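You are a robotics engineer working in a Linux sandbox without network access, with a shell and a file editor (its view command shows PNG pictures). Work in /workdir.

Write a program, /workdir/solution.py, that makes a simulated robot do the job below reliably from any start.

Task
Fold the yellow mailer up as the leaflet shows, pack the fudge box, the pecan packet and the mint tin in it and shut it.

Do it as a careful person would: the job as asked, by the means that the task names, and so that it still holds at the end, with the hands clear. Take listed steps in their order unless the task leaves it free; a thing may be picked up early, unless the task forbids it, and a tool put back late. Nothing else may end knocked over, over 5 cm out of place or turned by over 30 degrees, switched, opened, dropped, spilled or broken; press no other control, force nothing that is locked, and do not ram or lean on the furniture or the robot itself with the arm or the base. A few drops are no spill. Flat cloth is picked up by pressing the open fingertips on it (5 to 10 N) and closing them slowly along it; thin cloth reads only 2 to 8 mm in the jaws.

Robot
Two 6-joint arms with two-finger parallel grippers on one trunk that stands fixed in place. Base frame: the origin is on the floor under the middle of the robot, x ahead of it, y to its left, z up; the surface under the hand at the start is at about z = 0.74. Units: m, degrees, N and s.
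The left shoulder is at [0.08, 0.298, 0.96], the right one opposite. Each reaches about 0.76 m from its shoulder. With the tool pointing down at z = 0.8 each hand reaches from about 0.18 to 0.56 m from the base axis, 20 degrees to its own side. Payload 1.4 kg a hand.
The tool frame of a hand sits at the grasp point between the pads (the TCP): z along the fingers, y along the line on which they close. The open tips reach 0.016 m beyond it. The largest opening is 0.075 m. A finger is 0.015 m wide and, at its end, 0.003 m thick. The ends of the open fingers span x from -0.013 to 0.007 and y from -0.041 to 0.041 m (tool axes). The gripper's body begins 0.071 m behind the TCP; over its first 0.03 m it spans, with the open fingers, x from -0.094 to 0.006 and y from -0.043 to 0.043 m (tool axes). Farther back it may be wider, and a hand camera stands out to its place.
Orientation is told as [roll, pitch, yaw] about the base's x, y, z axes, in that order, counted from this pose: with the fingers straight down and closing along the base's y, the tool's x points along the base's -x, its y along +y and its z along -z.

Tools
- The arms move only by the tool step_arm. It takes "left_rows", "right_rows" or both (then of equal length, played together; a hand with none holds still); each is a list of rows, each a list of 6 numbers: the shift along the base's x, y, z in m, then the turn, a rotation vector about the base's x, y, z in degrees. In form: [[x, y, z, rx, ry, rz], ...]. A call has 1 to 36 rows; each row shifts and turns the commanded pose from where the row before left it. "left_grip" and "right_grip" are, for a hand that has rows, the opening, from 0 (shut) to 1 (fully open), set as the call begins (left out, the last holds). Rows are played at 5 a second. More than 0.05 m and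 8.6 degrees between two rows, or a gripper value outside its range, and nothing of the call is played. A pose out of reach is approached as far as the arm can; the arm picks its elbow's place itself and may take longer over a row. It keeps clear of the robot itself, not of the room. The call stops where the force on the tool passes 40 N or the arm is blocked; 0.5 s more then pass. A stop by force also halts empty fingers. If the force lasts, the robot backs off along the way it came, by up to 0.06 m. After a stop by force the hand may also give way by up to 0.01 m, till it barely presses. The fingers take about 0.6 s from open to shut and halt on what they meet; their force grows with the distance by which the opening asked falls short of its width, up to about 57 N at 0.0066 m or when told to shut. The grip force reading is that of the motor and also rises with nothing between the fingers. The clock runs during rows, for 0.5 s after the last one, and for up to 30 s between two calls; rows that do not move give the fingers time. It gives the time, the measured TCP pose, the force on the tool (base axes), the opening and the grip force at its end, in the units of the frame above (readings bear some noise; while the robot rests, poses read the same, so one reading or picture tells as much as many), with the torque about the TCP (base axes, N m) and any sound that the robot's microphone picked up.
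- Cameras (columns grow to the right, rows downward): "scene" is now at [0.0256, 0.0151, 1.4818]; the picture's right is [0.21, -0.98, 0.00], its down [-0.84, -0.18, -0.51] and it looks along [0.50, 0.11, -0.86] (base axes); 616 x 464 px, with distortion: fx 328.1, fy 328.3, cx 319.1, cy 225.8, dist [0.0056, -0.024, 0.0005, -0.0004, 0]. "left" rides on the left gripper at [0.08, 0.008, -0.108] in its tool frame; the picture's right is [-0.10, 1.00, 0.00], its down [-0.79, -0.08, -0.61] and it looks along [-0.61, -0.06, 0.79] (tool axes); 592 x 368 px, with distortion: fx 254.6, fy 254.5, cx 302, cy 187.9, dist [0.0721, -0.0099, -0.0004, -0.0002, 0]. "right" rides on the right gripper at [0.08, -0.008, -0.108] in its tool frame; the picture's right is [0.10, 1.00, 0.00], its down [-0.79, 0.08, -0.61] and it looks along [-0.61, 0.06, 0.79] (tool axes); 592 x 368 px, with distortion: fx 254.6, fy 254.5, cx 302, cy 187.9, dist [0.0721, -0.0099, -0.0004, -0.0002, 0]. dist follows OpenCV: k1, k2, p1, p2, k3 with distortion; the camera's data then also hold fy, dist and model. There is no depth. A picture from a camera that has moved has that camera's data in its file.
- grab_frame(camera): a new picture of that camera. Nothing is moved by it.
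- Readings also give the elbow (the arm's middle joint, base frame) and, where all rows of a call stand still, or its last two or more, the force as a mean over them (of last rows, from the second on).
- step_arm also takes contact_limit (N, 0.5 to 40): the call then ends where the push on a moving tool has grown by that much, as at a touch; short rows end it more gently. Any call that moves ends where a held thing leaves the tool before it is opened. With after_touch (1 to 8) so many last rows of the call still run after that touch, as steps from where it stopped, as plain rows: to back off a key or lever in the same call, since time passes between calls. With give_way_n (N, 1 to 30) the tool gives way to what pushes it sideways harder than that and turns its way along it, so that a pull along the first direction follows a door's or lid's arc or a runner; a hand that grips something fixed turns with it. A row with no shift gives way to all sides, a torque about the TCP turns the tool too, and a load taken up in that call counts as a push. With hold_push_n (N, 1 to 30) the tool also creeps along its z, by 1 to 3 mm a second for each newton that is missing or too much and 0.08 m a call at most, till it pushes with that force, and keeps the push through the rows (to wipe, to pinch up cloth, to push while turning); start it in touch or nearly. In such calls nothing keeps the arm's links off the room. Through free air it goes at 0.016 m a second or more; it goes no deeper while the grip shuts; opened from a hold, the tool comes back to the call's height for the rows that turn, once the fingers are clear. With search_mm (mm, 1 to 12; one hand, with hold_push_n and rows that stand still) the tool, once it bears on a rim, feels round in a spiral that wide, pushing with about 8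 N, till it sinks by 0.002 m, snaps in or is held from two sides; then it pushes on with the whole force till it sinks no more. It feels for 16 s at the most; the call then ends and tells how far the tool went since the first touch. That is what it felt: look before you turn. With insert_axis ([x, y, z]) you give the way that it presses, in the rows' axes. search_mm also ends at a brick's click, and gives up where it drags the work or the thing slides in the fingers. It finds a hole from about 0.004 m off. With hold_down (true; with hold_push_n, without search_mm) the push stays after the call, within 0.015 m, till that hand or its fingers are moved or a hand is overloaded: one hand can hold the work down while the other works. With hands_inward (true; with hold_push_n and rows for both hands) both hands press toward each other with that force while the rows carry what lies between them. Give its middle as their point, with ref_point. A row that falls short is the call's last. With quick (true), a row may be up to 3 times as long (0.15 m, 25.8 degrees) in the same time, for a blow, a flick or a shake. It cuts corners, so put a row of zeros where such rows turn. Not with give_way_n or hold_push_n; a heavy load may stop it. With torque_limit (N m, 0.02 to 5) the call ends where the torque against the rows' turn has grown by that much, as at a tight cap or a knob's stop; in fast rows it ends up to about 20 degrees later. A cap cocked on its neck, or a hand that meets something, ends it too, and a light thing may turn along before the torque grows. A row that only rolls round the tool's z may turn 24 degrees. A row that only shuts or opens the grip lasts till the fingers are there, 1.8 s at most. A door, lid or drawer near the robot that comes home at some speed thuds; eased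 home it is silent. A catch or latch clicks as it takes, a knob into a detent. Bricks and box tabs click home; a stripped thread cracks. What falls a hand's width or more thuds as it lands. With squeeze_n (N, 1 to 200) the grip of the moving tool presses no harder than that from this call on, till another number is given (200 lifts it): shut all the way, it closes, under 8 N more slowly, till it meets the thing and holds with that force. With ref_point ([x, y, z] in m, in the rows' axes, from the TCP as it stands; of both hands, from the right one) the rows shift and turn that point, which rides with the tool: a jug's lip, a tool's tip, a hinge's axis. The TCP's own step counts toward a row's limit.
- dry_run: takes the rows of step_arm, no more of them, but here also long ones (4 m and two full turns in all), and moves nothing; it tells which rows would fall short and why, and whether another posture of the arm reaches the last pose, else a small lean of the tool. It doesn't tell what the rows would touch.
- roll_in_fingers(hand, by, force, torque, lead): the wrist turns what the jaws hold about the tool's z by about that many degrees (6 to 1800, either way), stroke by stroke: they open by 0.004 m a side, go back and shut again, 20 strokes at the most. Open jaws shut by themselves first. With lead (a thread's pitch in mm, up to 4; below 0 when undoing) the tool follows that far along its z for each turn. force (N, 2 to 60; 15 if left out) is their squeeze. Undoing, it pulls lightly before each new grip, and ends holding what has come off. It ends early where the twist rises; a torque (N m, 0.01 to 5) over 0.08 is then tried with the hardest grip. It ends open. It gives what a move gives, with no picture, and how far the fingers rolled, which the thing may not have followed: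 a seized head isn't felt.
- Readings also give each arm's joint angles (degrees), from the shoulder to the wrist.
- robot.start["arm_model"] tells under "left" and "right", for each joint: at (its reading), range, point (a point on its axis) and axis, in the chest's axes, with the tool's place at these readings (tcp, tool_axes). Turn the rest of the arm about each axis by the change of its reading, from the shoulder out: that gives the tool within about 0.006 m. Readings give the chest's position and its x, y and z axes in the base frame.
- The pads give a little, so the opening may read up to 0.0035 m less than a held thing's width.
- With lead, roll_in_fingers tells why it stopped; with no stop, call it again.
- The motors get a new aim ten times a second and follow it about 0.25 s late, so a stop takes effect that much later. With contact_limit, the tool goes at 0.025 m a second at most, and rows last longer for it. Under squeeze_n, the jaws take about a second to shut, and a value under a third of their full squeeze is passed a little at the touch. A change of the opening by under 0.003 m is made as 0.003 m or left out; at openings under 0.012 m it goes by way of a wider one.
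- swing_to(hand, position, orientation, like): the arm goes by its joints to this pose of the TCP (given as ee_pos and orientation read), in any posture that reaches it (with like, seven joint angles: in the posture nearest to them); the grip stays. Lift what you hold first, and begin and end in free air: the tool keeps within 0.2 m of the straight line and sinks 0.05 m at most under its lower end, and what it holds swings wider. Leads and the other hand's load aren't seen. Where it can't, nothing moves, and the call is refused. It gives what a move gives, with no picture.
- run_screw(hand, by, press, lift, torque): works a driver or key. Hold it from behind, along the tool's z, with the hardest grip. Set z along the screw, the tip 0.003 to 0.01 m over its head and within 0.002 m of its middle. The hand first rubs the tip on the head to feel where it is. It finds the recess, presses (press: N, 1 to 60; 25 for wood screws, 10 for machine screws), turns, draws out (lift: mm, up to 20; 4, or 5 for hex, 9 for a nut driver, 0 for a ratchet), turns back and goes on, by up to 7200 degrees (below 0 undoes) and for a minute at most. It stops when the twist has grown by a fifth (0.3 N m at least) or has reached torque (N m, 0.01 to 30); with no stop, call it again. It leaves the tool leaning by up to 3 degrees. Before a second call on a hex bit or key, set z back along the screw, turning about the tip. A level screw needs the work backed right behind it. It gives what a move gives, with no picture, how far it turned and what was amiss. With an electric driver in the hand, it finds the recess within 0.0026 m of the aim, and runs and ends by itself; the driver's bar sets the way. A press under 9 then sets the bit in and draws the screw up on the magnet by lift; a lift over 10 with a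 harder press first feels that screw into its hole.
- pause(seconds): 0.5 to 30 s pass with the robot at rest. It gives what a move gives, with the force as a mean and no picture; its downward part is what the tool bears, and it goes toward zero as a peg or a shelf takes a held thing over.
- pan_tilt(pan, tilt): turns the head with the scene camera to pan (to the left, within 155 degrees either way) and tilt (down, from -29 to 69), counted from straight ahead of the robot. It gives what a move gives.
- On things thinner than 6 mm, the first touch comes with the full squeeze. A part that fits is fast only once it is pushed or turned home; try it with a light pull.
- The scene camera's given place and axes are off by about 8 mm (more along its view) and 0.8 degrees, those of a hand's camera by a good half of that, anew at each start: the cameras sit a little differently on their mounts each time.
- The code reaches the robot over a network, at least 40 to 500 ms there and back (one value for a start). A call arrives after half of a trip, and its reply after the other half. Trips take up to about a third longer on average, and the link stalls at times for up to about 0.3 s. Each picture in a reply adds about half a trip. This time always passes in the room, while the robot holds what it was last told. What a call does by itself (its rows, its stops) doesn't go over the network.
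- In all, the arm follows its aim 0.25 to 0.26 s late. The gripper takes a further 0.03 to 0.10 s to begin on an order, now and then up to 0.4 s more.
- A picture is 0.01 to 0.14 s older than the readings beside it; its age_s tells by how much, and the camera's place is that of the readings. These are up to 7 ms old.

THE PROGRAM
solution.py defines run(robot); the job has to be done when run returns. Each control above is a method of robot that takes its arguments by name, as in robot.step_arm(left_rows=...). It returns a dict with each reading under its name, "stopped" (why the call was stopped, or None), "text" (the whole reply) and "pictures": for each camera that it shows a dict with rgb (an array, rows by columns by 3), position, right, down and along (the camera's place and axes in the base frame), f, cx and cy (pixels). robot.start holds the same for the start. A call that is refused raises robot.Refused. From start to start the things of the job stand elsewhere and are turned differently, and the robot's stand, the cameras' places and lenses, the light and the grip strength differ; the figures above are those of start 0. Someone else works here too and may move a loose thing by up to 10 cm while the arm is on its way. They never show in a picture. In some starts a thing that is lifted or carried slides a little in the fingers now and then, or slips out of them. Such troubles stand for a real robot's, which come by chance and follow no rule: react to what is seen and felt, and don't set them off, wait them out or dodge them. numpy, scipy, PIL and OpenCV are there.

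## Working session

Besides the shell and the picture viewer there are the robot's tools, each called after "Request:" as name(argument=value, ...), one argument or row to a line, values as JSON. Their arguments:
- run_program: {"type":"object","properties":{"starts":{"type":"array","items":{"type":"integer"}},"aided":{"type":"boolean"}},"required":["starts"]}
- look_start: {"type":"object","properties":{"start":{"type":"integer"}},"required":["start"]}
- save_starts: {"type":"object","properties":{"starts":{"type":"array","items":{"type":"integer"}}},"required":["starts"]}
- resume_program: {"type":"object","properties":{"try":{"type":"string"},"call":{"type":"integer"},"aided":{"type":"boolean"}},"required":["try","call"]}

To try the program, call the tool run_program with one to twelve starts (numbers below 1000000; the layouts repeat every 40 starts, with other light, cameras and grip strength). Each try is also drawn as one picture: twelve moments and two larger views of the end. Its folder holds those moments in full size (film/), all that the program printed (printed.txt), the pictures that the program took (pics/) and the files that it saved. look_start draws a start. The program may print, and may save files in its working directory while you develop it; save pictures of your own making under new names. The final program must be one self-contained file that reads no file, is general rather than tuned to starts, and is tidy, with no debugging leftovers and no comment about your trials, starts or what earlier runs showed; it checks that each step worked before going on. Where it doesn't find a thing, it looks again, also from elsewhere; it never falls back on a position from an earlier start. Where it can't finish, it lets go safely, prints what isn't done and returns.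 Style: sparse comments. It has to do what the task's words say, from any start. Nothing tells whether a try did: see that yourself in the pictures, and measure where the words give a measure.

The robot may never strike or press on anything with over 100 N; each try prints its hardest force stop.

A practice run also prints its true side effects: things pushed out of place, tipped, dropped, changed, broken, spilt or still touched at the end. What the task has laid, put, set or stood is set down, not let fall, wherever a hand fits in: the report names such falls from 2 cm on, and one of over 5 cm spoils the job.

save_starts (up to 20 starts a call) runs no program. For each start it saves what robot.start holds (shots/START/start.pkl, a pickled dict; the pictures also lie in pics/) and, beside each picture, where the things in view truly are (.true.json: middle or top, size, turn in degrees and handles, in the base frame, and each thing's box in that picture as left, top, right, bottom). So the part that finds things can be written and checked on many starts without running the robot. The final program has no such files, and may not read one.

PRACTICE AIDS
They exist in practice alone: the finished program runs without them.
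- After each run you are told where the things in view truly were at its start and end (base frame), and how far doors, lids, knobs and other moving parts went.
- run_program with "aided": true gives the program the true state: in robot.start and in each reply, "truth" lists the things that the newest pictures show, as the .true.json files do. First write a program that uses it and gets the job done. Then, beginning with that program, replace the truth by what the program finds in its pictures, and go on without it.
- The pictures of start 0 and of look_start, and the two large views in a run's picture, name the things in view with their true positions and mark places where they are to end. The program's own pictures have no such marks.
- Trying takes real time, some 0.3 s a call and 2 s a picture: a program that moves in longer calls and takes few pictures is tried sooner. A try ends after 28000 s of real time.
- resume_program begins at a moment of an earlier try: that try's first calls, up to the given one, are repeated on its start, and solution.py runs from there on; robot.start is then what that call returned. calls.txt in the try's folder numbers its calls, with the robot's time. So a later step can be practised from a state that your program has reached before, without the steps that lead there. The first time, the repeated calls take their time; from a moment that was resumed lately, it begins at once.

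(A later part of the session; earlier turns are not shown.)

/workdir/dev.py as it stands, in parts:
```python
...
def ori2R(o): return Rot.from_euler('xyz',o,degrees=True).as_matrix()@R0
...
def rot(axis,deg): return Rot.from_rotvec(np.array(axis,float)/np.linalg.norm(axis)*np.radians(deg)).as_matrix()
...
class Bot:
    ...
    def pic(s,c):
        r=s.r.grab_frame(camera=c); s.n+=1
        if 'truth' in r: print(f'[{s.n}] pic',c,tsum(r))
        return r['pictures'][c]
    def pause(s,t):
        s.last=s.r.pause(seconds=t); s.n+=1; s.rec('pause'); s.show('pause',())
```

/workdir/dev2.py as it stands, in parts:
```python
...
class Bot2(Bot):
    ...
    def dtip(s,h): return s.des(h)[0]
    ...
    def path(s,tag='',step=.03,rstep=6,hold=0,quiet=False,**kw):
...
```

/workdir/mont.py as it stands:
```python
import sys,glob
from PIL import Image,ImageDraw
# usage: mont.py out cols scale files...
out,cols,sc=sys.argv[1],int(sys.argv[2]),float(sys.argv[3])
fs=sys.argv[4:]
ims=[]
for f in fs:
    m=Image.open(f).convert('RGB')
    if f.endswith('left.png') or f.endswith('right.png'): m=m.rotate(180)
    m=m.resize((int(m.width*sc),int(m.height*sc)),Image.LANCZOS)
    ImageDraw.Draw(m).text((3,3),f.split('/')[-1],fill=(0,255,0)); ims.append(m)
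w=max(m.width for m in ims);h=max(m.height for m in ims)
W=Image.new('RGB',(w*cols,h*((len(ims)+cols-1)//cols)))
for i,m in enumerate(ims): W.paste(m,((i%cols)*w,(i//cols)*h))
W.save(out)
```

Request:
resume_program(
  try="006_start0",
  call=9,
  aided=true,
)

```text
start 0: the program ran to its end; ended at 80 s after 37 calls; force stops 0; side effects: care box is still touched; picture: runs/009_start0/film.png
truly, at the start (base frame, m): yellow mailer middle [0.4, 0.108, 0.741], turned -89.0 degrees; fudge box middle [0.301, 0.407, 0.749], turned -158.0 degrees; yellow mailer inside top [0.404, 0.108, 0.743], turned -89.0 degrees; pecan packet middle [0.553, 0.327, 0.748], turned -106.0 degrees; mint tin middle [0.438, -0.321, 0.748], turned 178.0 degrees; yellow mailer right front ear middle [0.317, -0.007, 0.741], turned to -0.0 degrees (shut 90.0, open 0.0); yellow mailer left front ear middle [0.313, 0.22, 0.741], turned to -0.0 degrees (shut 90.0, open 0.0); yellow mailer right outer wall middle [0.402, -0.018, 0.741], turned to -0.0 degrees (shut 90.0, open 0.0); yellow mailer front wall middle [0.314, 0.106, 0.741], turned to 0.0 degrees (shut 90.0, open 0.0); yellow mailer right wall top middle [0.403, -0.054, 0.741], turned to 0.0 degrees (shut 90.0, open 0.0); yellow mailer left wall top middle [0.398, 0.27, 0.741], turned to 0.0 degrees (shut 90.0, open 0.0); yellow mailer right inner wall middle [0.403, -0.089, 0.741], turned to 0.0 degrees (shut 90.0, open 0.0); yellow mailer left inner wall middle [0.397, 0.305, 0.741], turned to 0.0 degrees (shut 90.0, open 0.0); yellow mailer left outer wall middle [0.398, 0.234, 0.741], turned to -0.0 degrees (shut 90.0, open 0.0); yellow mailer left back ear middle [0.483, 0.223, 0.741], turned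 to 0.0 degrees (shut 90.0, open 0.0); yellow mailer right back ear middle [0.487, -0.004, 0.741], turned to 0.0 degrees (shut 90.0, open 0.0)
truly, at the end (base frame, m): yellow mailer middle [0.4, 0.108, 0.741], turned -89.0 degrees; fudge box middle [0.301, 0.407, 0.749], turned -158.0 degrees; yellow mailer inside top [0.404, 0.108, 0.743], turned -89.0 degrees; pecan packet middle [0.553, 0.327, 0.748], turned -106.0 degrees; yellow mailer right outer wall middle [0.402, -0.018, 0.741], turned to 0.0 degrees (shut 90.0, open 0.0); yellow mailer left inner wall middle [0.397, 0.305, 0.742], turned to -0.1 degrees (shut 90.0, open 0.0); yellow mailer front wall middle [0.314, 0.107, 0.741], turned to 0.0 degrees (shut 90.0, open 0.0); yellow mailer right front ear middle [0.317, -0.007, 0.742], turned to 0.0 degrees (shut 90.0, open 0.0); yellow mailer left wall top middle [0.398, 0.27, 0.742], turned to -0.2 degrees (shut 90.0, open 0.0); yellow mailer right wall top middle [0.403, -0.054, 0.742], turned to -0.0 degrees (shut 90.0, open 0.0); yellow mailer back wall middle [0.487, 0.109, 0.741], turned to 0.0 degrees (shut 90.0, open 0.0); yellow mailer right back ear middle [0.487, -0.004, 0.742], turned to 0.0 degrees (shut 90.0, open 0.0); yellow mailer left outer wall middle [0.398, 0.234, 0.742], turned to 0.2 degrees (shut 90.0, open 0.0); yellow mailer right inner wall middle [0.403, -0.089, 0.742], turned to -0.0 degrees (shut 90.0, open 0.0); yellow mailer left back ear middle [0.484, 0.223, 0.742], turned to -0.0 degrees (shut 90.0, open 0.0); yellow mailer left front ear middle [0.313, 0.22, 0.742], turned to 0.0 degrees (shut 90.0, open 0.0)
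truly, parts that move: yellow mailer right front ear turns from 90 (shut) to 0 (open) degrees: -0 at the start, -0 to -0 on the way, 0 at the end; yellow mailer left front ear turns from 90 (shut) to 0 (open) degrees: -0 at the start, -0 to -0 on the way, 0 at the end; yellow mailer right outer wall turns from 90 (shut) to 0 (open) degrees: -0 at the start, -0 to -0 on the way, 0 at the end; yellow mailer front wall turns from 90 (shut) to 0 (open) degrees: 0 at the start, 0 to 0 on the way, 0 at the end; yellow mailer right wall top turns from 90 (shut) to 0 (open) degrees: 0 at the start, 0 to 0 on the way, -0 at the end; yellow mailer left wall top turns from 90 (shut) to 0 (open) degrees: 0 at the start, -0.6 to 8.9 on the way, -0.2 at the end; yellow mailer right inner wall turns from 90 (shut) to 0 (open) degrees: 0 at the start, 0 to 0 on the way, -0 at the end; yellow mailer left inner wall turns from 90 (shut) to 0 (open) degrees: 0 at the start, -0.4 to 8.3 on the way, -0.1 at the end
[10] pic scene M[0.4, 0.108, 0.741] y-89 t0 
[14] push 1 6 l[393.3 296.7 742.9] e[ 3.7 -1.   0.1] F[0.4, 3.6, 2.8]  | M[0.4, 0.108, 0.741] y-89 t0  | 
[15] arc l[393.6 290.6 781.8] e[3.4 0.2 2.3] F[0.0, 2.6, -1.2]  | M[0.4, 0.108, 0.741] y-89 t0 lo=10 lt=7 li=6  | 
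[16] pause  | M[0.4, 0.108, 0.741] y-89 t0 lo=10 lt=7 li=6  | 
[17] pause  | M[0.4, 0.108, 0.741] y-89 t0 lo=10 lt=7 li=7  | 
[19] pause  | M[0.4, 0.108, 0.741] y-89 t0  | 
[23] push 1 15 l[395.2 297.3 749.5] e[ 1.8 -0.6 -0.8] F[1.2, 4.3, 1.8]  | M[0.4, 0.108, 0.741] y-89 t0  | 
[24] arc l[394.8 290.9 789.4] e[2.2 1.  0.5] F[-0.8, 3.1, -1.2]  | M[0.4, 0.108, 0.741] y-89 t0 lo=10 lt=8 li=7  | 
[25] pause  | M[0.4, 0.108, 0.741] y-89 t0 lo=10 lt=8 li=7  | 
[26] pause  | M[0.4, 0.108, 0.741] y-89 t0 lo=10 lt=8 li=8  | 
[28] pause  | M[0.4, 0.108, 0.741] y-89 t0  | 
[32] push 0 3 l[394.8 337.7 739.4] e[ 2.2 -4.7 -0.4] F[1.6, 4.3, 3.0]  | M[0.4, 0.108, 0.741] y-89 t0  | 
[33] arc l[394.8 330.  777.6] e[ 2.2 -1.9  2.6] F[-0.7, 2.5, -1.2]  | M[0.4, 0.108, 0.741] y-89 t0 lo=10 lt=7 li=6  | 
[34] pause  | M[0.4, 0.108, 0.741] y-89 t0 lo=10 lt=7 li=7  | 
[35] pause  | M[0.4, 0.108, 0.741] y-89 t0 lo=10 lt=8 li=7  | 
[37] pause  | M[0.4, 0.108, 0.741] y-89 t0  | 
[41] push 0 12 l[394.8 335.5 739.5] e[ 2.2 -2.5 -0.5] F[1.0, 5.4, 2.7]  | M[0.4, 0.108, 0.741] y-89 t0  | 
[42] arc l[394.1 328.7 778.7] e[ 2.9 -0.6  1.5] F[-0.5, 3.8, -1.0]  | M[0.4, 0.108, 0.741] y-89 t0 lo=9 lt=9 li=8  | 
[43] pause  | M[0.4, 0.108, 0.741] y-89 t0 lo=9 lt=9 li=8  | 
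[44] pause  | M[0.4, 0.108, 0.741] y-89 t0 lo=10 lt=9 li=8  | 
[46] pause  | M[0.4, 0.108, 0.741] y-89 t0  |
```

```bash
cd /workdir; cat > solution.py <<'E'
import sys; sys.path.insert(0,'/workdir')
from dev2 import *
def run(robot):
    b=Bot2(robot,('009',33))
    D=ori2R([0,0,0])
    def P(a,r): return np.array([0.397,0.2014+r*np.cos(np.radians(a)),0.7415+r*np.sin(np.radians(a))])
    b.pic('scene')
    b.path('arc',left=[(P(a,.1325),None,[0,-3,0]) for a in (22,27,32)])
    b.path('in',left=(P(32,.11),None,[0,0,0]),step=.01)
    b.path('in',left=(P(28,.085),rot(X,-35)@D,[0,0,0]),step=.01)
    b.pic('left');b.pic('scene')
    for a in (45,60,75,90,105,120):
        b.path(left=(P(35,.055),None),step=.01,quiet=True)
        b.path('arc',left=(P(a,.055),None),step=.01,hold=2)
        b.path('back',left=(P(12,.08),None),step=.01)
    b.pic('left');b.pic('scene')
    b.pause(10);b.pause(30)
E
```

```text
(no output)
```

Request:
resume_program(
  try="009_start0",
  call=33,
  aided=true,
)

```text
start 0: the program ran to its end; ended at 136 s after 28 calls; force stops 0; side effects: care box is still touched; picture: runs/010_start0/film.png
truly, at the start (base frame, m): yellow mailer middle [0.4, 0.108, 0.741], turned -89.0 degrees; fudge box middle [0.301, 0.407, 0.749], turned -158.0 degrees; yellow mailer inside top [0.404, 0.108, 0.743], turned -89.0 degrees; pecan packet middle [0.553, 0.327, 0.748], turned -106.0 degrees; mint tin middle [0.438, -0.321, 0.748], turned 178.0 degrees; yellow mailer right front ear middle [0.317, -0.007, 0.741], turned to -0.0 degrees (shut 90.0, open 0.0); yellow mailer left front ear middle [0.313, 0.22, 0.741], turned to -0.0 degrees (shut 90.0, open 0.0); yellow mailer right outer wall middle [0.402, -0.018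, 0.741], turned to -0.0 degrees (shut 90.0, open 0.0); yellow mailer front wall middle [0.314, 0.106, 0.741], turned to 0.0 degrees (shut 90.0, open 0.0); yellow mailer right wall top middle [0.403, -0.054, 0.741], turned to 0.0 degrees (shut 90.0, open 0.0); yellow mailer left wall top middle [0.398, 0.27, 0.741], turned to 0.0 degrees (shut 90.0, open 0.0); yellow mailer right inner wall middle [0.403, -0.089, 0.741], turned to 0.0 degrees (shut 90.0, open 0.0); yellow mailer left inner wall middle [0.397, 0.305, 0.741], turned to 0.0 degrees (shut 90.0, open 0.0); yellow mailer left outer wall middle [0.398, 0.234, 0.741], turned to -0.0 degrees (shut 90.0, open 0.0); yellow mailer left back ear middle [0.483, 0.223, 0.741], turned to 0.0 degrees (shut 90.0, open 0.0); yellow mailer right back ear middle [0.487, -0.004, 0.741], turned to 0.0 degrees (shut 90.0, open 0.0)
truly, at the end (base frame, m): yellow mailer middle [0.4, 0.108, 0.741], turned -89.0 degrees; fudge box middle [0.301, 0.407, 0.749], turned -158.0 degrees; yellow mailer inside top [0.404, 0.108, 0.743], turned -89.0 degrees; pecan packet middle [0.553, 0.327, 0.748], turned -106.0 degrees; mint tin middle [0.438, -0.321, 0.748], turned 178.0 degrees; yellow mailer left wall top middle [0.398, 0.236, 0.801], turned to 18.7 degrees (shut 90.0, open 0.0); yellow mailer left outer wall middle [0.399, 0.218, 0.769], turned to 58.9 degrees (shut 90.0, open 0.0); yellow mailer right outer wall middle [0.402, -0.018, 0.742], turned to 0.0 degrees (shut 90.0, open 0.0); yellow mailer left inner wall middle [0.398, 0.241, 0.835], turned to 4.1 degrees (shut 90.0, open 0.0); yellow mailer front wall middle [0.314, 0.107, 0.742], turned to 0.0 degrees (shut 90.0, open 0.0); yellow mailer right front ear middle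 [0.317, -0.007, 0.742], turned to 0.0 degrees (shut 90.0, open 0.0); yellow mailer right wall top middle [0.403, -0.054, 0.742], turned to -0.0 degrees (shut 90.0, open 0.0); yellow mailer back wall middle [0.487, 0.109, 0.741], turned to 0.0 degrees (shut 90.0, open 0.0); yellow mailer right back ear middle [0.487, -0.004, 0.742], turned to 0.0 degrees (shut 90.0, open 0.0); yellow mailer left back ear middle [0.484, 0.223, 0.742], turned to -0.0 degrees (shut 90.0, open 0.0); yellow mailer left front ear middle [0.313, 0.221, 0.742], turned to 0.0 degrees (shut 90.0, open 0.0)
truly, parts that move: yellow mailer right front ear turns from 90 (shut) to 0 (open) degrees: -0 at the start, -0 to -0 on the way, 0 at the end; yellow mailer left front ear turns from 90 (shut) to 0 (open) degrees: -0 at the start, -0 to -0 on the way, 0 at the end; yellow mailer right outer wall turns from 90 (shut) to 0 (open) degrees: -0 at the start, -0 to -0 on the way, 0 at the end; yellow mailer front wall turns from 90 (shut) to 0 (open) degrees: 0 at the start, 0 to 0 on the way, 0 at the end; yellow mailer right wall top turns from 90 (shut) to 0 (open) degrees: 0 at the start, 0 to 0 on the way, -0 at the end; yellow mailer left wall top turns from 90 (shut) to 0 (open) degrees: 0 at the start, -0.6 to 42 on the way, 18.7 at the end; yellow mailer right inner wall turns from 90 (shut) to 0 (open) degrees: 0 at the start, 0 to 0 on the way, -0 at the end; yellow mailer left inner wall turns from 90 (shut) to 0 (open) degrees: 0 at the start, -0.4 to 14.9 on the way, 4.1 at the end
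[34] pic scene M[0.4, 0.108, 0.741] y-89 t0 lo=10 lt=7 li=6 
[35] arc l[395.1 314.7 809.6] e[ 1.9 -0.9  2.1] F[0.1, 2.4, -0.5]  | M[0.4, 0.108, 0.741] y-89 t0 lo=21 lt=12 li=10  | 
[36] in l[395.3 314.1 802.1] e[  1.7 -19.4  -2.3] F[0.0, 4.2, 2.6]  | M[0.4, 0.108, 0.741] y-89 t0 lo=12 lt=19 li=15  | 
[37] in l[395.  292.1 778.6] e[  2.  -15.7   2.8] F[-1.7, 1.4, 1.0]  | M[0.4, 0.108, 0.741] y-89 t0 lo=12 lt=34 li=13  | 
[38] pic left M[0.4, 0.108, 0.741] y-89 t0 lo=14 lt=34 li=13 
[39] pic scene M[0.4, 0.108, 0.741] y-89 t0 lo=15 lt=34 li=13 
[41] arc l[396.4 260.  777.9] e[  0.6 -19.7   2.5] F[0.7, 8.4, 2.9]  | M[0.4, 0.108, 0.741] y-89 t0 lo=29 lt=39 li=7  | 
[42] back l[396.4 284.6 755.5] e[ 0.6 -4.9  2.6] F[-2.3, -0.9, 0.8]  | M[0.4, 0.108, 0.741] y-89 t0 lo=21 lt=28 li=8  | 
[44] arc l[395.1 238.2 784.9] e[ 1.9 -9.3  4.2] F[2.2, 3.9, 1.1]  | M[0.4, 0.108, 0.741] y-89 t0 lo=53 lt=19 li=4  | 
[45] back l[396.7 282.8 755.6] e[ 0.3 -3.1  2.5] F[-2.2, -0.5, 0.9]  | M[0.4, 0.108, 0.741] y-89 t0 lo=28 lt=21 li=5  | 
[47] arc l[394.9 219.3 789. ] e[ 2.1 -3.7  5.6] F[1.8, 2.6, 0.0]  | M[0.4, 0.108, 0.741] y-89 t0 lo=70 lt=17 li=4  | 
[48] back l[396.8 279.9 757.9] e[ 0.2 -0.3  0.2] F[-1.1, -0.9, 0.2]  | M[0.4, 0.108, 0.741] y-89 t0 lo=32 lt=19 li=4  | 
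[50] arc l[395.3 205.8 789.5] e[ 1.7 -4.4  7. ] F[1.3, 1.5, -2.3]  | M[0.4, 0.108, 0.741] y-89 t0 lo=85 lt=14 li=2  | 
[51] back l[397.9 280.8 758.6] e[-0.9 -1.2 -0.5] F[-1.7, -0.8, -0.3]  | M[0.4, 0.108, 0.741] y-89 t0 lo=40 lt=18 li=4  | 
[53] arc l[395.7 189.7 788.8] e[ 1.3 -2.6  5.8] F[1.0, 1.6, -0.9]  | M[0.4, 0.108, 0.741] y-89 t0 lo=104 lt=19 li=4  | 
[54] back l[398.8 279.6 757.6] e[-1.8  0.   0.5] F[-2.5, -1.0, 1.2]  | M[0.4, 0.108, 0.741] y-89 t0 lo=50 lt=19 li=4  | 
[56] arc l[394.9 177.5 783.4] e[ 2.1 -3.6  5.7] F[1.0, 0.7, -1.2]  | M[0.4, 0.108, 0.741] y-89 t0 lo=119 lt=19 li=4  | 
[57] back l[399.5 279.3 758.1] e[-2.5  0.4  0.1] F[-0.8, -0.1, 0.6]  | M[0.4, 0.108, 0.741] y-89 t0 lo=59 lt=19 li=4  | 
[58] pic left M[0.4, 0.108, 0.741] y-89 t0 lo=59 lt=19 li=4 
[59] pic scene M[0.4, 0.108, 0.741] y-89 t0 lo=59 lt=19 li=4 
[60] pause  | M[0.4, 0.108, 0.741] y-89 t0 lo=59 lt=19 li=4  | 
[61] pause  | M[0.4, 0.108, 0.741] y-89 t0 lo=59 lt=19 li=4  |
```

```bash
cd /workdir; cat > solution.py <<'E'
import sys; sys.path.insert(0,'/workdir')
from dev2 import *
def run(robot):
    b=Bot2(robot,('010',56))
    D=ori2R([0,0,0])
    def P(a,r): return np.array([0.397,0.2014+r*np.cos(np.radians(a)),0.7415+r*np.sin(np.radians(a))])
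    b.pic('scene')
    b.pause(20)
    b.path('back',left=(P(25,.08),None),step=.01)
    for i in range(2):
        b.path('arc',left=[(P(a,.055),None) for a in (60,90,120)],step=.01,hold=2)
        b.path('back',left=[(P(a,.055),None) for a in (90,60,30)],step=.01)
    b.path('r',right=(None,None,[0,0,0]),quiet=True)
    b.path('r',right=[(b.dtip('right')+[0,0,.02],None),([0.40,0.02,0.76],rot(X,35)@D),([0.40,0.02,0.742],None,[0,0,-8])])
    b.pic('scene')
    for A in (140,160,175):
        b.path('arc',left=[(P(a,.05),rot(X,-10)@D) for a in (60,90,120,135,A)],step=.01,hold=2)
        b.pic('scene')
        b.path('back',left=[(P(a,.055),None) for a in (135,120,90,60,40)],step=.01)
    b.pic('scene')
    b.pause(20)
E
```

```text
(no output)
```

Request:
resume_program(
  try="010_start0",
  call=56,
  aided=true,
)

```text
start 0: the program ran to its end; ended at 172 s after 21 calls; force stops 0; side effects: care box right side is still touched; picture: runs/011_start0/film.png
truly, at the start (base frame, m): yellow mailer middle [0.4, 0.108, 0.741], turned -89.0 degrees; fudge box middle [0.301, 0.407, 0.749], turned -158.0 degrees; yellow mailer inside top [0.404, 0.108, 0.743], turned -89.0 degrees; pecan packet middle [0.553, 0.327, 0.748], turned -106.0 degrees; mint tin middle [0.438, -0.321, 0.748], turned 178.0 degrees; yellow mailer right front ear middle [0.317, -0.007, 0.741], turned to -0.0 degrees (shut 90.0, open 0.0); yellow mailer left front ear middle [0.313, 0.22, 0.741], turned to -0.0 degrees (shut 90.0, open 0.0); yellow mailer right outer wall middle [0.402, -0.018, 0.741], turned to -0.0 degrees (shut 90.0, open 0.0); yellow mailer front wall middle [0.314, 0.106, 0.741], turned to 0.0 degrees (shut 90.0, open 0.0); yellow mailer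 right wall top middle [0.403, -0.054, 0.741], turned to 0.0 degrees (shut 90.0, open 0.0); yellow mailer left wall top middle [0.398, 0.27, 0.741], turned to 0.0 degrees (shut 90.0, open 0.0); yellow mailer right inner wall middle [0.403, -0.089, 0.741], turned to 0.0 degrees (shut 90.0, open 0.0); yellow mailer left inner wall middle [0.397, 0.305, 0.741], turned to 0.0 degrees (shut 90.0, open 0.0); yellow mailer left outer wall middle [0.398, 0.234, 0.741], turned to -0.0 degrees (shut 90.0, open 0.0); yellow mailer left back ear middle [0.483, 0.223, 0.741], turned to 0.0 degrees (shut 90.0, open 0.0); yellow mailer right back ear middle [0.487, -0.004, 0.741], turned to 0.0 degrees (shut 90.0, open 0.0)
truly, at the end (base frame, m): yellow mailer middle [0.401, 0.109, 0.741], turned -89.0 degrees; fudge box middle [0.301, 0.407, 0.749], turned -158.0 degrees; yellow mailer inside top [0.405, 0.109, 0.743], turned -89.0 degrees; pecan packet middle [0.553, 0.327, 0.748], turned -106.0 degrees; mint tin middle [0.438, -0.321, 0.748], turned 178.0 degrees; yellow mailer right outer wall middle [0.402, -0.017, 0.741], turned to 0.0 degrees (shut 90.0, open 0.0); yellow mailer left wall top middle [0.399, 0.21, 0.809], turned to 19.1 degrees (shut 90.0, open 0.0); yellow mailer left outer wall middle [0.399, 0.207, 0.774], turned to 82.4 degrees (shut 90.0, open 0.0); yellow mailer right wall top middle [0.403, -0.053, 0.742], turned to 0.0 degrees (shut 90.0, open 0.0); yellow mailer left inner wall middle [0.399, 0.201, 0.843], turned to 4.3 degrees (shut 90.0, open 0.0); yellow mailer right front ear middle [0.317, -0.006, 0.742], turned to 0.4 degrees (shut 90.0, open 0.0); yellow mailer left front ear middle [0.314, 0.222, 0.742], turned to 0.0 degrees (shut 90.0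, open 0.0); yellow mailer right inner wall middle [0.403, -0.088, 0.742], turned to -0.0 degrees (shut 90.0, open 0.0); yellow mailer right back ear middle [0.487, -0.004, 0.742], turned to 0.4 degrees (shut 90.0, open 0.0); yellow mailer left back ear middle [0.484, 0.224, 0.742], turned to 0.0 degrees (shut 90.0, open 0.0); yellow mailer front wall middle [0.314, 0.108, 0.742], turned to 0.0 degrees (shut 90.0, open 0.0)
truly, parts that move: yellow mailer right front ear turns from 90 (shut) to 0 (open) degrees: -0 at the start, -0 to 0.4 on the way, 0.4 at the end; yellow mailer left front ear turns from 90 (shut) to 0 (open) degrees: -0 at the start, -0 to -0 on the way, 0 at the end; yellow mailer right outer wall turns from 90 (shut) to 0 (open) degrees: -0 at the start, -0 to -0 on the way, 0 at the end; yellow mailer front wall turns from 90 (shut) to 0 (open) degrees: 0 at the start, 0 to 0 on the way, 0 at the end; yellow mailer right wall top turns from 90 (shut) to 0 (open) degrees: 0 at the start, 0 to 0 on the way, 0 at the end; yellow mailer left wall top turns from 90 (shut) to 0 (open) degrees: 0 at the start, 0 to 42 on the way, 19.1 at the end; yellow mailer right inner wall turns from 90 (shut) to 0 (open) degrees: 0 at the start, 0 to 0 on the way, -0 at the end; yellow mailer left inner wall turns from 90 (shut) to 0 (open) degrees: 0 at the start, 0 to 14.9 on the way, 4.3 at the end
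[57] pic scene M[0.4, 0.108, 0.741] y-89 t0 lo=119 lt=19 li=4 
[58] pause  | M[0.4, 0.108, 0.741] y-89 t0 lo=119 lt=19 li=4  | 
[59] back l[398.9 274.3 775. ] e[-1.9 -0.4  0.4] F[-2.3, -0.2, 0.3]  | M[0.4, 0.108, 0.741] y-89 t0 lo=70 lt=19 li=4  | 
[60] arc l[392.7 175.9 783.3] e[ 4.3 -2.   5.8] F[-0.4, 0.6, 0.2]  | M[0.4, 0.108, 0.741] y-89 t0 lo=120 lt=19 li=4  | 
[61] back l[398.  249.  767.3] e[-1.   0.   1.7] F[-0.9, 0.0, 1.8]  | M[0.4, 0.108, 0.741] y-89 t0 lo=70 lt=19 li=4  | 
[62] arc l[395.5 176.  785. ] e[ 1.5 -2.1  4.1] F[1.4, 0.5, 0.7]  | M[0.4, 0.108, 0.741] y-89 t0 lo=119 lt=19 li=4  | 
[63] back l[399.2 249.2 767.5] e[-2.2 -0.2  1.5] F[-1.7, -0.8, 0.8]  | M[0.4, 0.108, 0.741] y-89 t0 lo=70 lt=19 li=4  | 
[65] r r[393.5   9.5 737.9] e[ 6.5 10.5  4.1] F[-0.2, -3.5, 10.6]  | M[0.4, 0.108, 0.741] y-89 t0 lo=70 lt=19 li=4  | 
[66] pic scene M[0.4, 0.108, 0.741] y-89 t0 lo=70 lt=19 li=4 
[67] arc l[397.8 167.6 773.3] e[-0.8 -4.5  0.3] F[-1.4, 1.7, 0.5]  | M[0.4, 0.108, 0.741] y-89 t0 lo=137 lt=19 li=4  | 
[68] pic scene M[0.4, 0.108, 0.741] y-89 t0 lo=137 lt=19 li=4 
[69] back l[395.  241.6 778.9] e[ 2.  2. -2.] F[0.0, 0.3, 2.8]  | M[0.4, 0.108, 0.741] y-89 t0 lo=60 lt=34 li=11  | 
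[70] arc l[396.  164.2 770.6] e[  1.   -9.8 -12. ] F[-2.7, 3.8, 9.0]  | M[0.4, 0.108, 0.741] y-89 t0 lo=141 lt=19 li=4  | 
[71] pic scene M[0.4, 0.108, 0.741] y-89 t0 lo=141 lt=19 li=4 
[72] back l[394.2 242.2 779.4] e[ 2.8  1.3 -2.5] F[0.2, -0.9, 3.2]  | M[0.4, 0.108, 0.741] y-89 t0 lo=60 lt=33 li=10  | 
[73] arc l[395.1 163.3 769.2] e[  1.9 -11.7 -23.3] F[-1.6, 5.4, 18.9]  | M[0.4, 0.108, 0.741] y-89 t0 lo=142 lt=19 li=4  | 
[74] pic scene M[0.4, 0.108, 0.741] y-89 t0 lo=142 lt=19 li=4 
[75] back l[394.  244.1 774.9] e[ 3.  -0.5  1.9] F[0.6, 0.5, 1.5]  | M[0.4, 0.108, 0.741] y-89 t0 lo=82 lt=19 li=4  | 
[76] pic scene M[0.4, 0.108, 0.741] y-89 t0 lo=82 lt=19 li=4 
[77] pause  | M[0.401, 0.109, 0.741] y-89 t0 lo=82 lt=19 li=4  |
```

```bash
cd /workdir; cat > solution.py <<'E'
import sys; sys.path.insert(0,'/workdir')
from dev2 import *
def run(robot):
    b=Bot2(robot)
    D=ori2R([0,0,0]); q=dict(quiet=True,hold=3)
    b.path(left=([0.3,0.3,0.9],D),right=([0.3,-0.3,0.9],D),left_grip=0,right_grip=0,**q)
    for p,o in (([0.45,0.11,0.84],[0,15,0]),([0.52,0.11,0.80],[0,5,0]),([0.40,0.26,0.80],[0,22,0]),([0.33,0.11,0.80],[0,22,0]),([0.54,0.22,0.79],[0,0,0])):
        try: b.path(left=(p,ori2R(o)),**q); b.pic('left')
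        except RuntimeError as e: print(e)
    b.path(left=([0.40,0.2,0.9],D),**q)
    b.path(right=([0.36,-0.10,1.06],rot(Z,90)@ori2R([0,-62,0])),**q)
    for g in (0,1):
        for yaw in (0,-90):
            b.path(left=([0.37,0.06,0.84],ori2R([0,0,yaw])),left_grip=g,**q); b.pic('right')
    b.path(left=([0.37,0.2,0.84],ori2R([0,0,0])),left_grip=0,**q); b.pic('left')
    b.path(left=(None,None),left_grip=1,**q); b.pic('left')
E
```

```text
(no output)
```

Request:
run_program(
  starts=[0],
  aided=true,
)

```text
start 0: the program ran to its end; ended at 42 s after 21 calls; force stops 0; side effects: none; picture: runs/012_start0/film.png
truly, at the start (base frame, m): yellow mailer middle [0.4, 0.108, 0.741], turned -89.0 degrees; fudge box middle [0.301, 0.407, 0.749], turned -158.0 degrees; yellow mailer inside top [0.404, 0.108, 0.743], turned -89.0 degrees; pecan packet middle [0.553, 0.327, 0.748], turned -106.0 degrees; mint tin middle [0.438, -0.321, 0.748], turned 178.0 degrees; yellow mailer right front ear middle [0.317, -0.007, 0.741], turned to -0.0 degrees (shut 90.0, open 0.0); yellow mailer left front ear middle [0.313, 0.22, 0.741], turned to -0.0 degrees (shut 90.0, open 0.0); yellow mailer right outer wall middle [0.402, -0.018, 0.741], turned to -0.0 degrees (shut 90.0, open 0.0); yellow mailer front wall middle [0.314, 0.106, 0.741], turned to 0.0 degrees (shut 90.0, open 0.0); yellow mailer right wall top middle [0.403, -0.054, 0.741], turned to 0.0 degrees (shut 90.0, open 0.0); yellow mailer left wall top middle [0.398, 0.27, 0.741], turned to 0.0 degrees (shut 90.0, open 0.0); yellow mailer right inner wall middle [0.403, -0.089, 0.741], turned to 0.0 degrees (shut 90.0, open 0.0); yellow mailer left inner wall middle [0.397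, 0.305, 0.741], turned to 0.0 degrees (shut 90.0, open 0.0); yellow mailer left outer wall middle [0.398, 0.234, 0.741], turned to -0.0 degrees (shut 90.0, open 0.0); yellow mailer left back ear middle [0.483, 0.223, 0.741], turned to 0.0 degrees (shut 90.0, open 0.0); yellow mailer right back ear middle [0.487, -0.004, 0.741], turned to 0.0 degrees (shut 90.0, open 0.0)
truly, at the end (base frame, m): yellow mailer middle [0.4, 0.108, 0.741], turned -89.0 degrees; fudge box middle [0.301, 0.407, 0.749], turned -158.0 degrees; yellow mailer inside top [0.404, 0.108, 0.743], turned -89.0 degrees; pecan packet middle [0.553, 0.327, 0.748], turned -106.0 degrees; mint tin middle [0.438, -0.321, 0.748], turned 178.0 degrees; yellow mailer left outer wall middle [0.398, 0.234, 0.741], turned to -0.0 degrees (shut 90.0, open 0.0); yellow mailer left front ear middle [0.313, 0.22, 0.741], turned to -0.0 degrees (shut 90.0, open 0.0); yellow mailer left wall top middle [0.398, 0.27, 0.741], turned to 0.0 degrees (shut 90.0, open 0.0); yellow mailer left inner wall middle [0.397, 0.305, 0.741], turned to 0.0 degrees (shut 90.0, open 0.0); yellow mailer front wall middle [0.314, 0.106, 0.741], turned to 0.0 degrees (shut 90.0, open 0.0); yellow mailer left back ear middle [0.483, 0.223, 0.741], turned to 0.0 degrees (shut 90.0, open 0.0); yellow mailer back wall middle [0.487, 0.109, 0.741], turned to -0.0 degrees (shut 90.0, open 0.0); yellow mailer left lid wing middle [0.57, 0.217, 0.741], turned to 0.0 degrees (shut 90.0, open 0.0); yellow mailer right front ear middle [0.317, -0.007, 0.741], turned to -0.0 degrees (shut 90.0, open 0.0); yellow mailer right outer wall middle [0.402, -0.018, 0.741], turned to -0.0 degrees (shut 90.0, open 0.0); yellow mailer lid middle [0.572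, 0.111, 0.741], turned to -0.0 degrees (shut 90.0, open 0.0)
truly, parts that move: yellow mailer right front ear turns from 90 (shut) to 0 (open) degrees: -0 at the start, -0 to -0 on the way, -0 at the end; yellow mailer left front ear turns from 90 (shut) to 0 (open) degrees: -0 at the start, -0 to -0 on the way, -0 at the end; yellow mailer right outer wall turns from 90 (shut) to 0 (open) degrees: -0 at the start, -0 to -0 on the way, -0 at the end; yellow mailer front wall turns from 90 (shut) to 0 (open) degrees: 0 at the start, 0 to 0 on the way, 0 at the end; yellow mailer right wall top turns from 90 (shut) to 0 (open) degrees: 0 at the start, 0 to 0 on the way, 0 at the end; yellow mailer left wall top turns from 90 (shut) to 0 (open) degrees: 0 at the start, 0 to 0 on the way, 0 at the end; yellow mailer right inner wall turns from 90 (shut) to 0 (open) degrees: 0 at the start, 0 to 0 on the way, 0 at the end; yellow mailer left inner wall turns from 90 (shut) to 0 (open) degrees: 0 at the start, 0 to 0 on the way, 0 at the end
unreachable  left [0.4522 0.11   0.856 ] [21.7036 82.3084  2.     88.     84.5011 21.0516]
unreachable  left [0.4993 0.1273 0.8252] [19.2052 76.4266 18.0877 88.     88.5013 19.1571]
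[3] pic left M[0.4, 0.108, 0.741] y-89 t0 
[5] pic left M[0.4, 0.108, 0.741] y-89 t0 
[7] pic left M[0.4, 0.108, 0.741] y-89 t0 
[11] pic right M[0.4, 0.108, 0.741] y-89 t0 
[13] pic right M[0.4, 0.108, 0.741] y-89 t0 
[15] pic right M[0.4, 0.108, 0.741] y-89 t0 
[17] pic right M[0.4, 0.108, 0.741] y-89 t0 
[19] pic left M[0.4, 0.108, 0.741] y-89 t0 
[21] pic left M[0.4, 0.108, 0.741] y-89 t0
```

```bash
cd /workdir; P=runs/012_start0/pics; cat runs/012_start0/printed.txt | tail -5; python3 mont.py tmp/a.png 3 1 $(ls $P/*.png | tail -n +4)
```

```text
[13] pic right M[0.4, 0.108, 0.741] y-89 t0 
[15] pic right M[0.4, 0.108, 0.741] y-89 t0 
[17] pic right M[0.4, 0.108, 0.741] y-89 t0 
[19] pic left M[0.4, 0.108, 0.741] y-89 t0 
[21] pic left M[0.4, 0.108, 0.741] y-89 t0 
```

View /workdir/tmp/a.png

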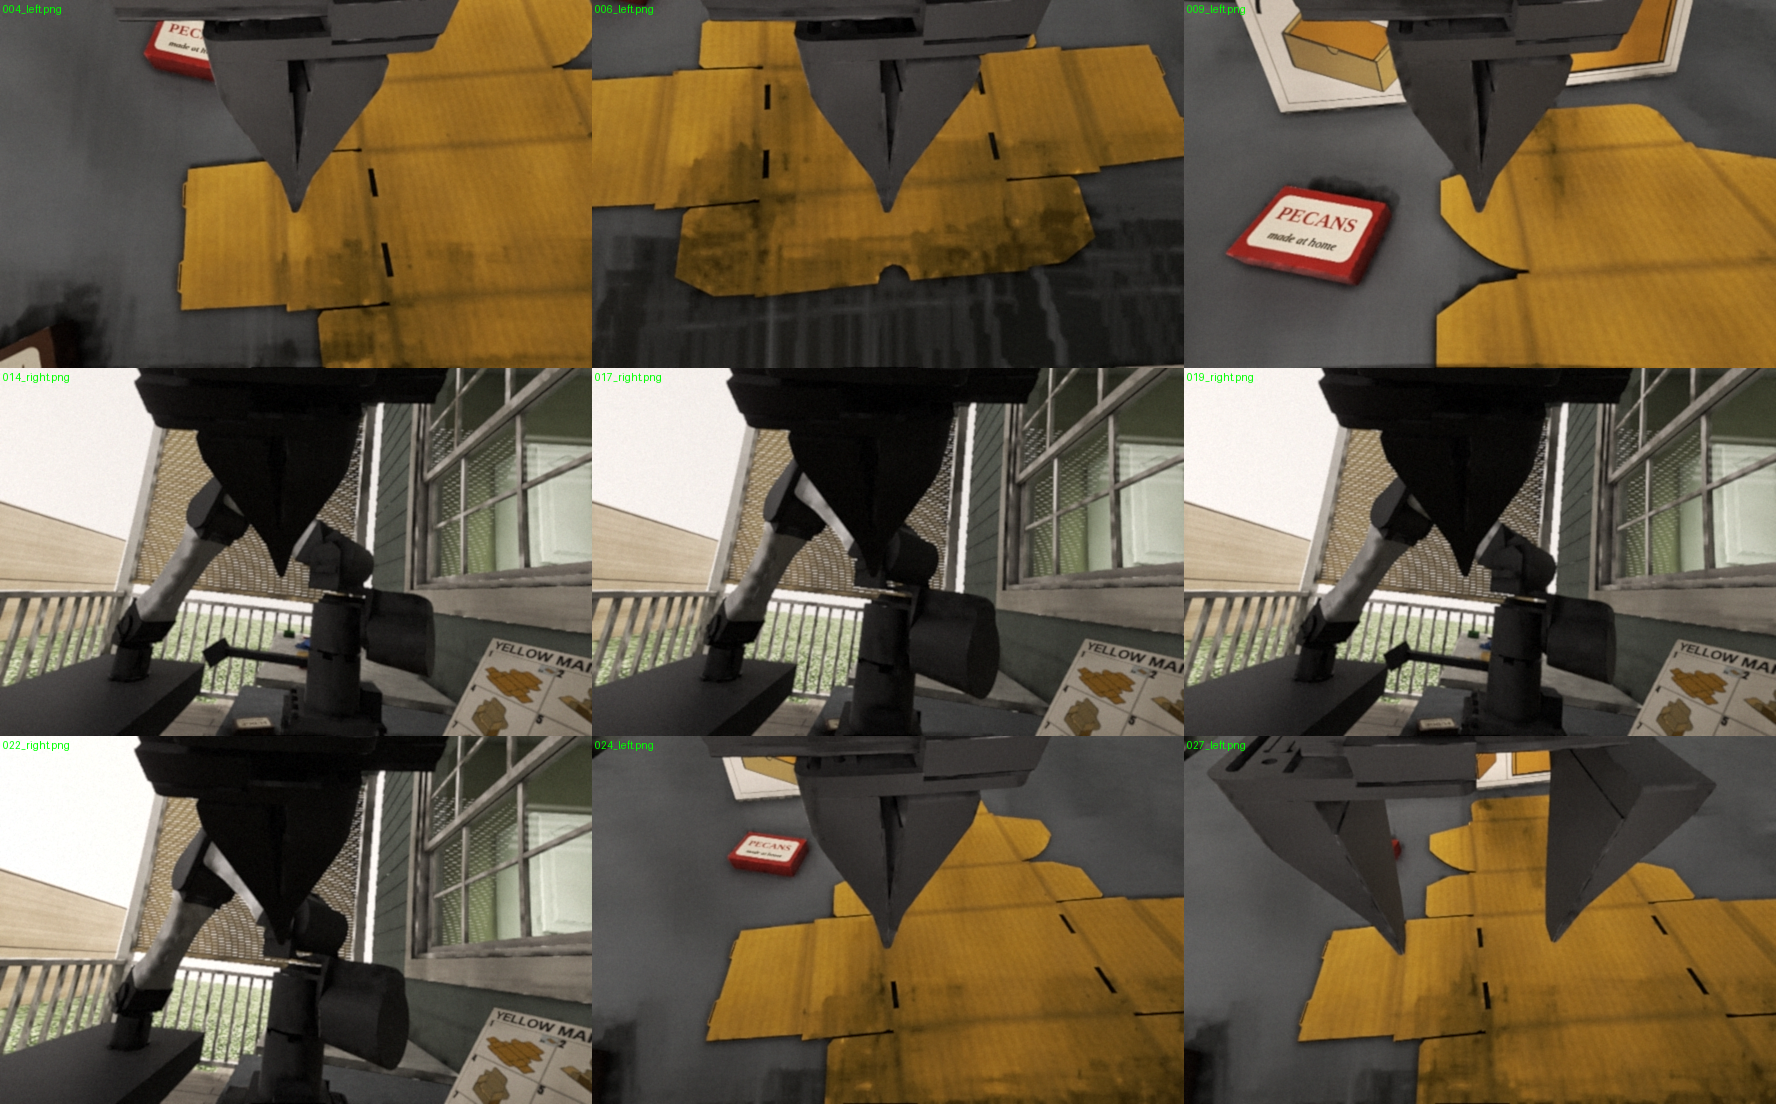

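```bash
cd /workdir; cat > vis0.py <<'E'
import numpy as np, cv2, json
from scipy.spatial.transform import Rotation as Rot
def load(f):
    d=json.load(open(f+'.json')); d['rgb']=cv2.imread(f+'.png')[:,:,::-1].copy(); return d
class Cam:
    def __init__(s,d):
        s.p=np.array(d['position'],float); s.R=Rot.from_matrix(np.array([d['right'],d['down'],d['along']]).T).as_matrix()
        s.K=np.array([[d['f'],0,d['cx']],[0,d['fy'],d['cy']],[0,0,1.]]); s.d=np.array(d['dist'],float); s.rgb=d['rgb']
    def proj(s,P):
        c=(np.asarray(P,float)-s.p)@s.R; z=np.maximum(c[...,2],1e-3); x=c[...,0]/z;y=c[...,1]/z; r=np.minimum(x*x+y*y,3)
        k1,k2,p1,p2,k3=s.d; g=1+r*(k1+r*(k2+r*k3))
        return np.stack([s.K[0,0]*(x*g+2*p1*x*y+p2*(r+2*x*x))+s.K[0,2],s.K[1,1]*(y*g+p1*(r+2*y*y)+2*p2*x*y)+s.K[1,2]],-1)
    def ray(s,uv):
        n=cv2.undistortPoints(np.array(uv,float).reshape(-1,1,2),s.K,s.d).reshape(-1,2)
        return np.c_[n,np.ones(len(n))]@s.R.T
    def plane(s,uv,z):
        r=s.ray(uv); return s.p+r*((z-s.p[2])/r[:,2:])
def rect(c,M,yaw,sc=2000,xr=(-.25,.25),yr=(-.14,.3),z=.743):
    x,y=np.meshgrid(np.arange(xr[0],xr[1],1/sc),np.arange(yr[1],yr[0],-1/sc))
    a=np.radians(yaw);P=np.stack([M[0]+x*np.cos(a)-y*np.sin(a),M[1]+x*np.sin(a)+y*np.cos(a),0*x+z],-1)
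    uv=c.proj(P).astype(np.float32)
    return cv2.remap(c.rgb,uv[...,0],uv[...,1],cv2.INTER_CUBIC)
E
cat > tmp/r.py <<'E'
import sys; sys.path.insert(0,'/workdir')
from vis0 import *
o=[]
for f in ['runs/003_start0/pics/017_left','runs/003_start0/pics/003_scene','runs/012_start0/pics/009_left','runs/012_start0/pics/006_left']:
    sc=1800
    im=rect(Cam(load(f)),(0.4,0.1078),-88.9,sc)
    im=np.clip(im*1.3,0,255).astype(np.uint8)
    for x in (0,.082,.0934,.1583,.1651,.229,.138):
        for s in (1,-1): im[::4,int((s*x+.25)*sc)]=(0,255,255)
    for y in (0,-.054,.054,-.119,.119,.2237,.282): im[int((.3-y)*sc),::4]=(0,255,255)
    o.append(im)
cv2.imwrite('tmp/a.png',np.vstack([np.hstack(o[:2]),np.hstack(o[2:])])[:,:,::-1])
E
python3 tmp/r.py
```

```text
(no output)
```

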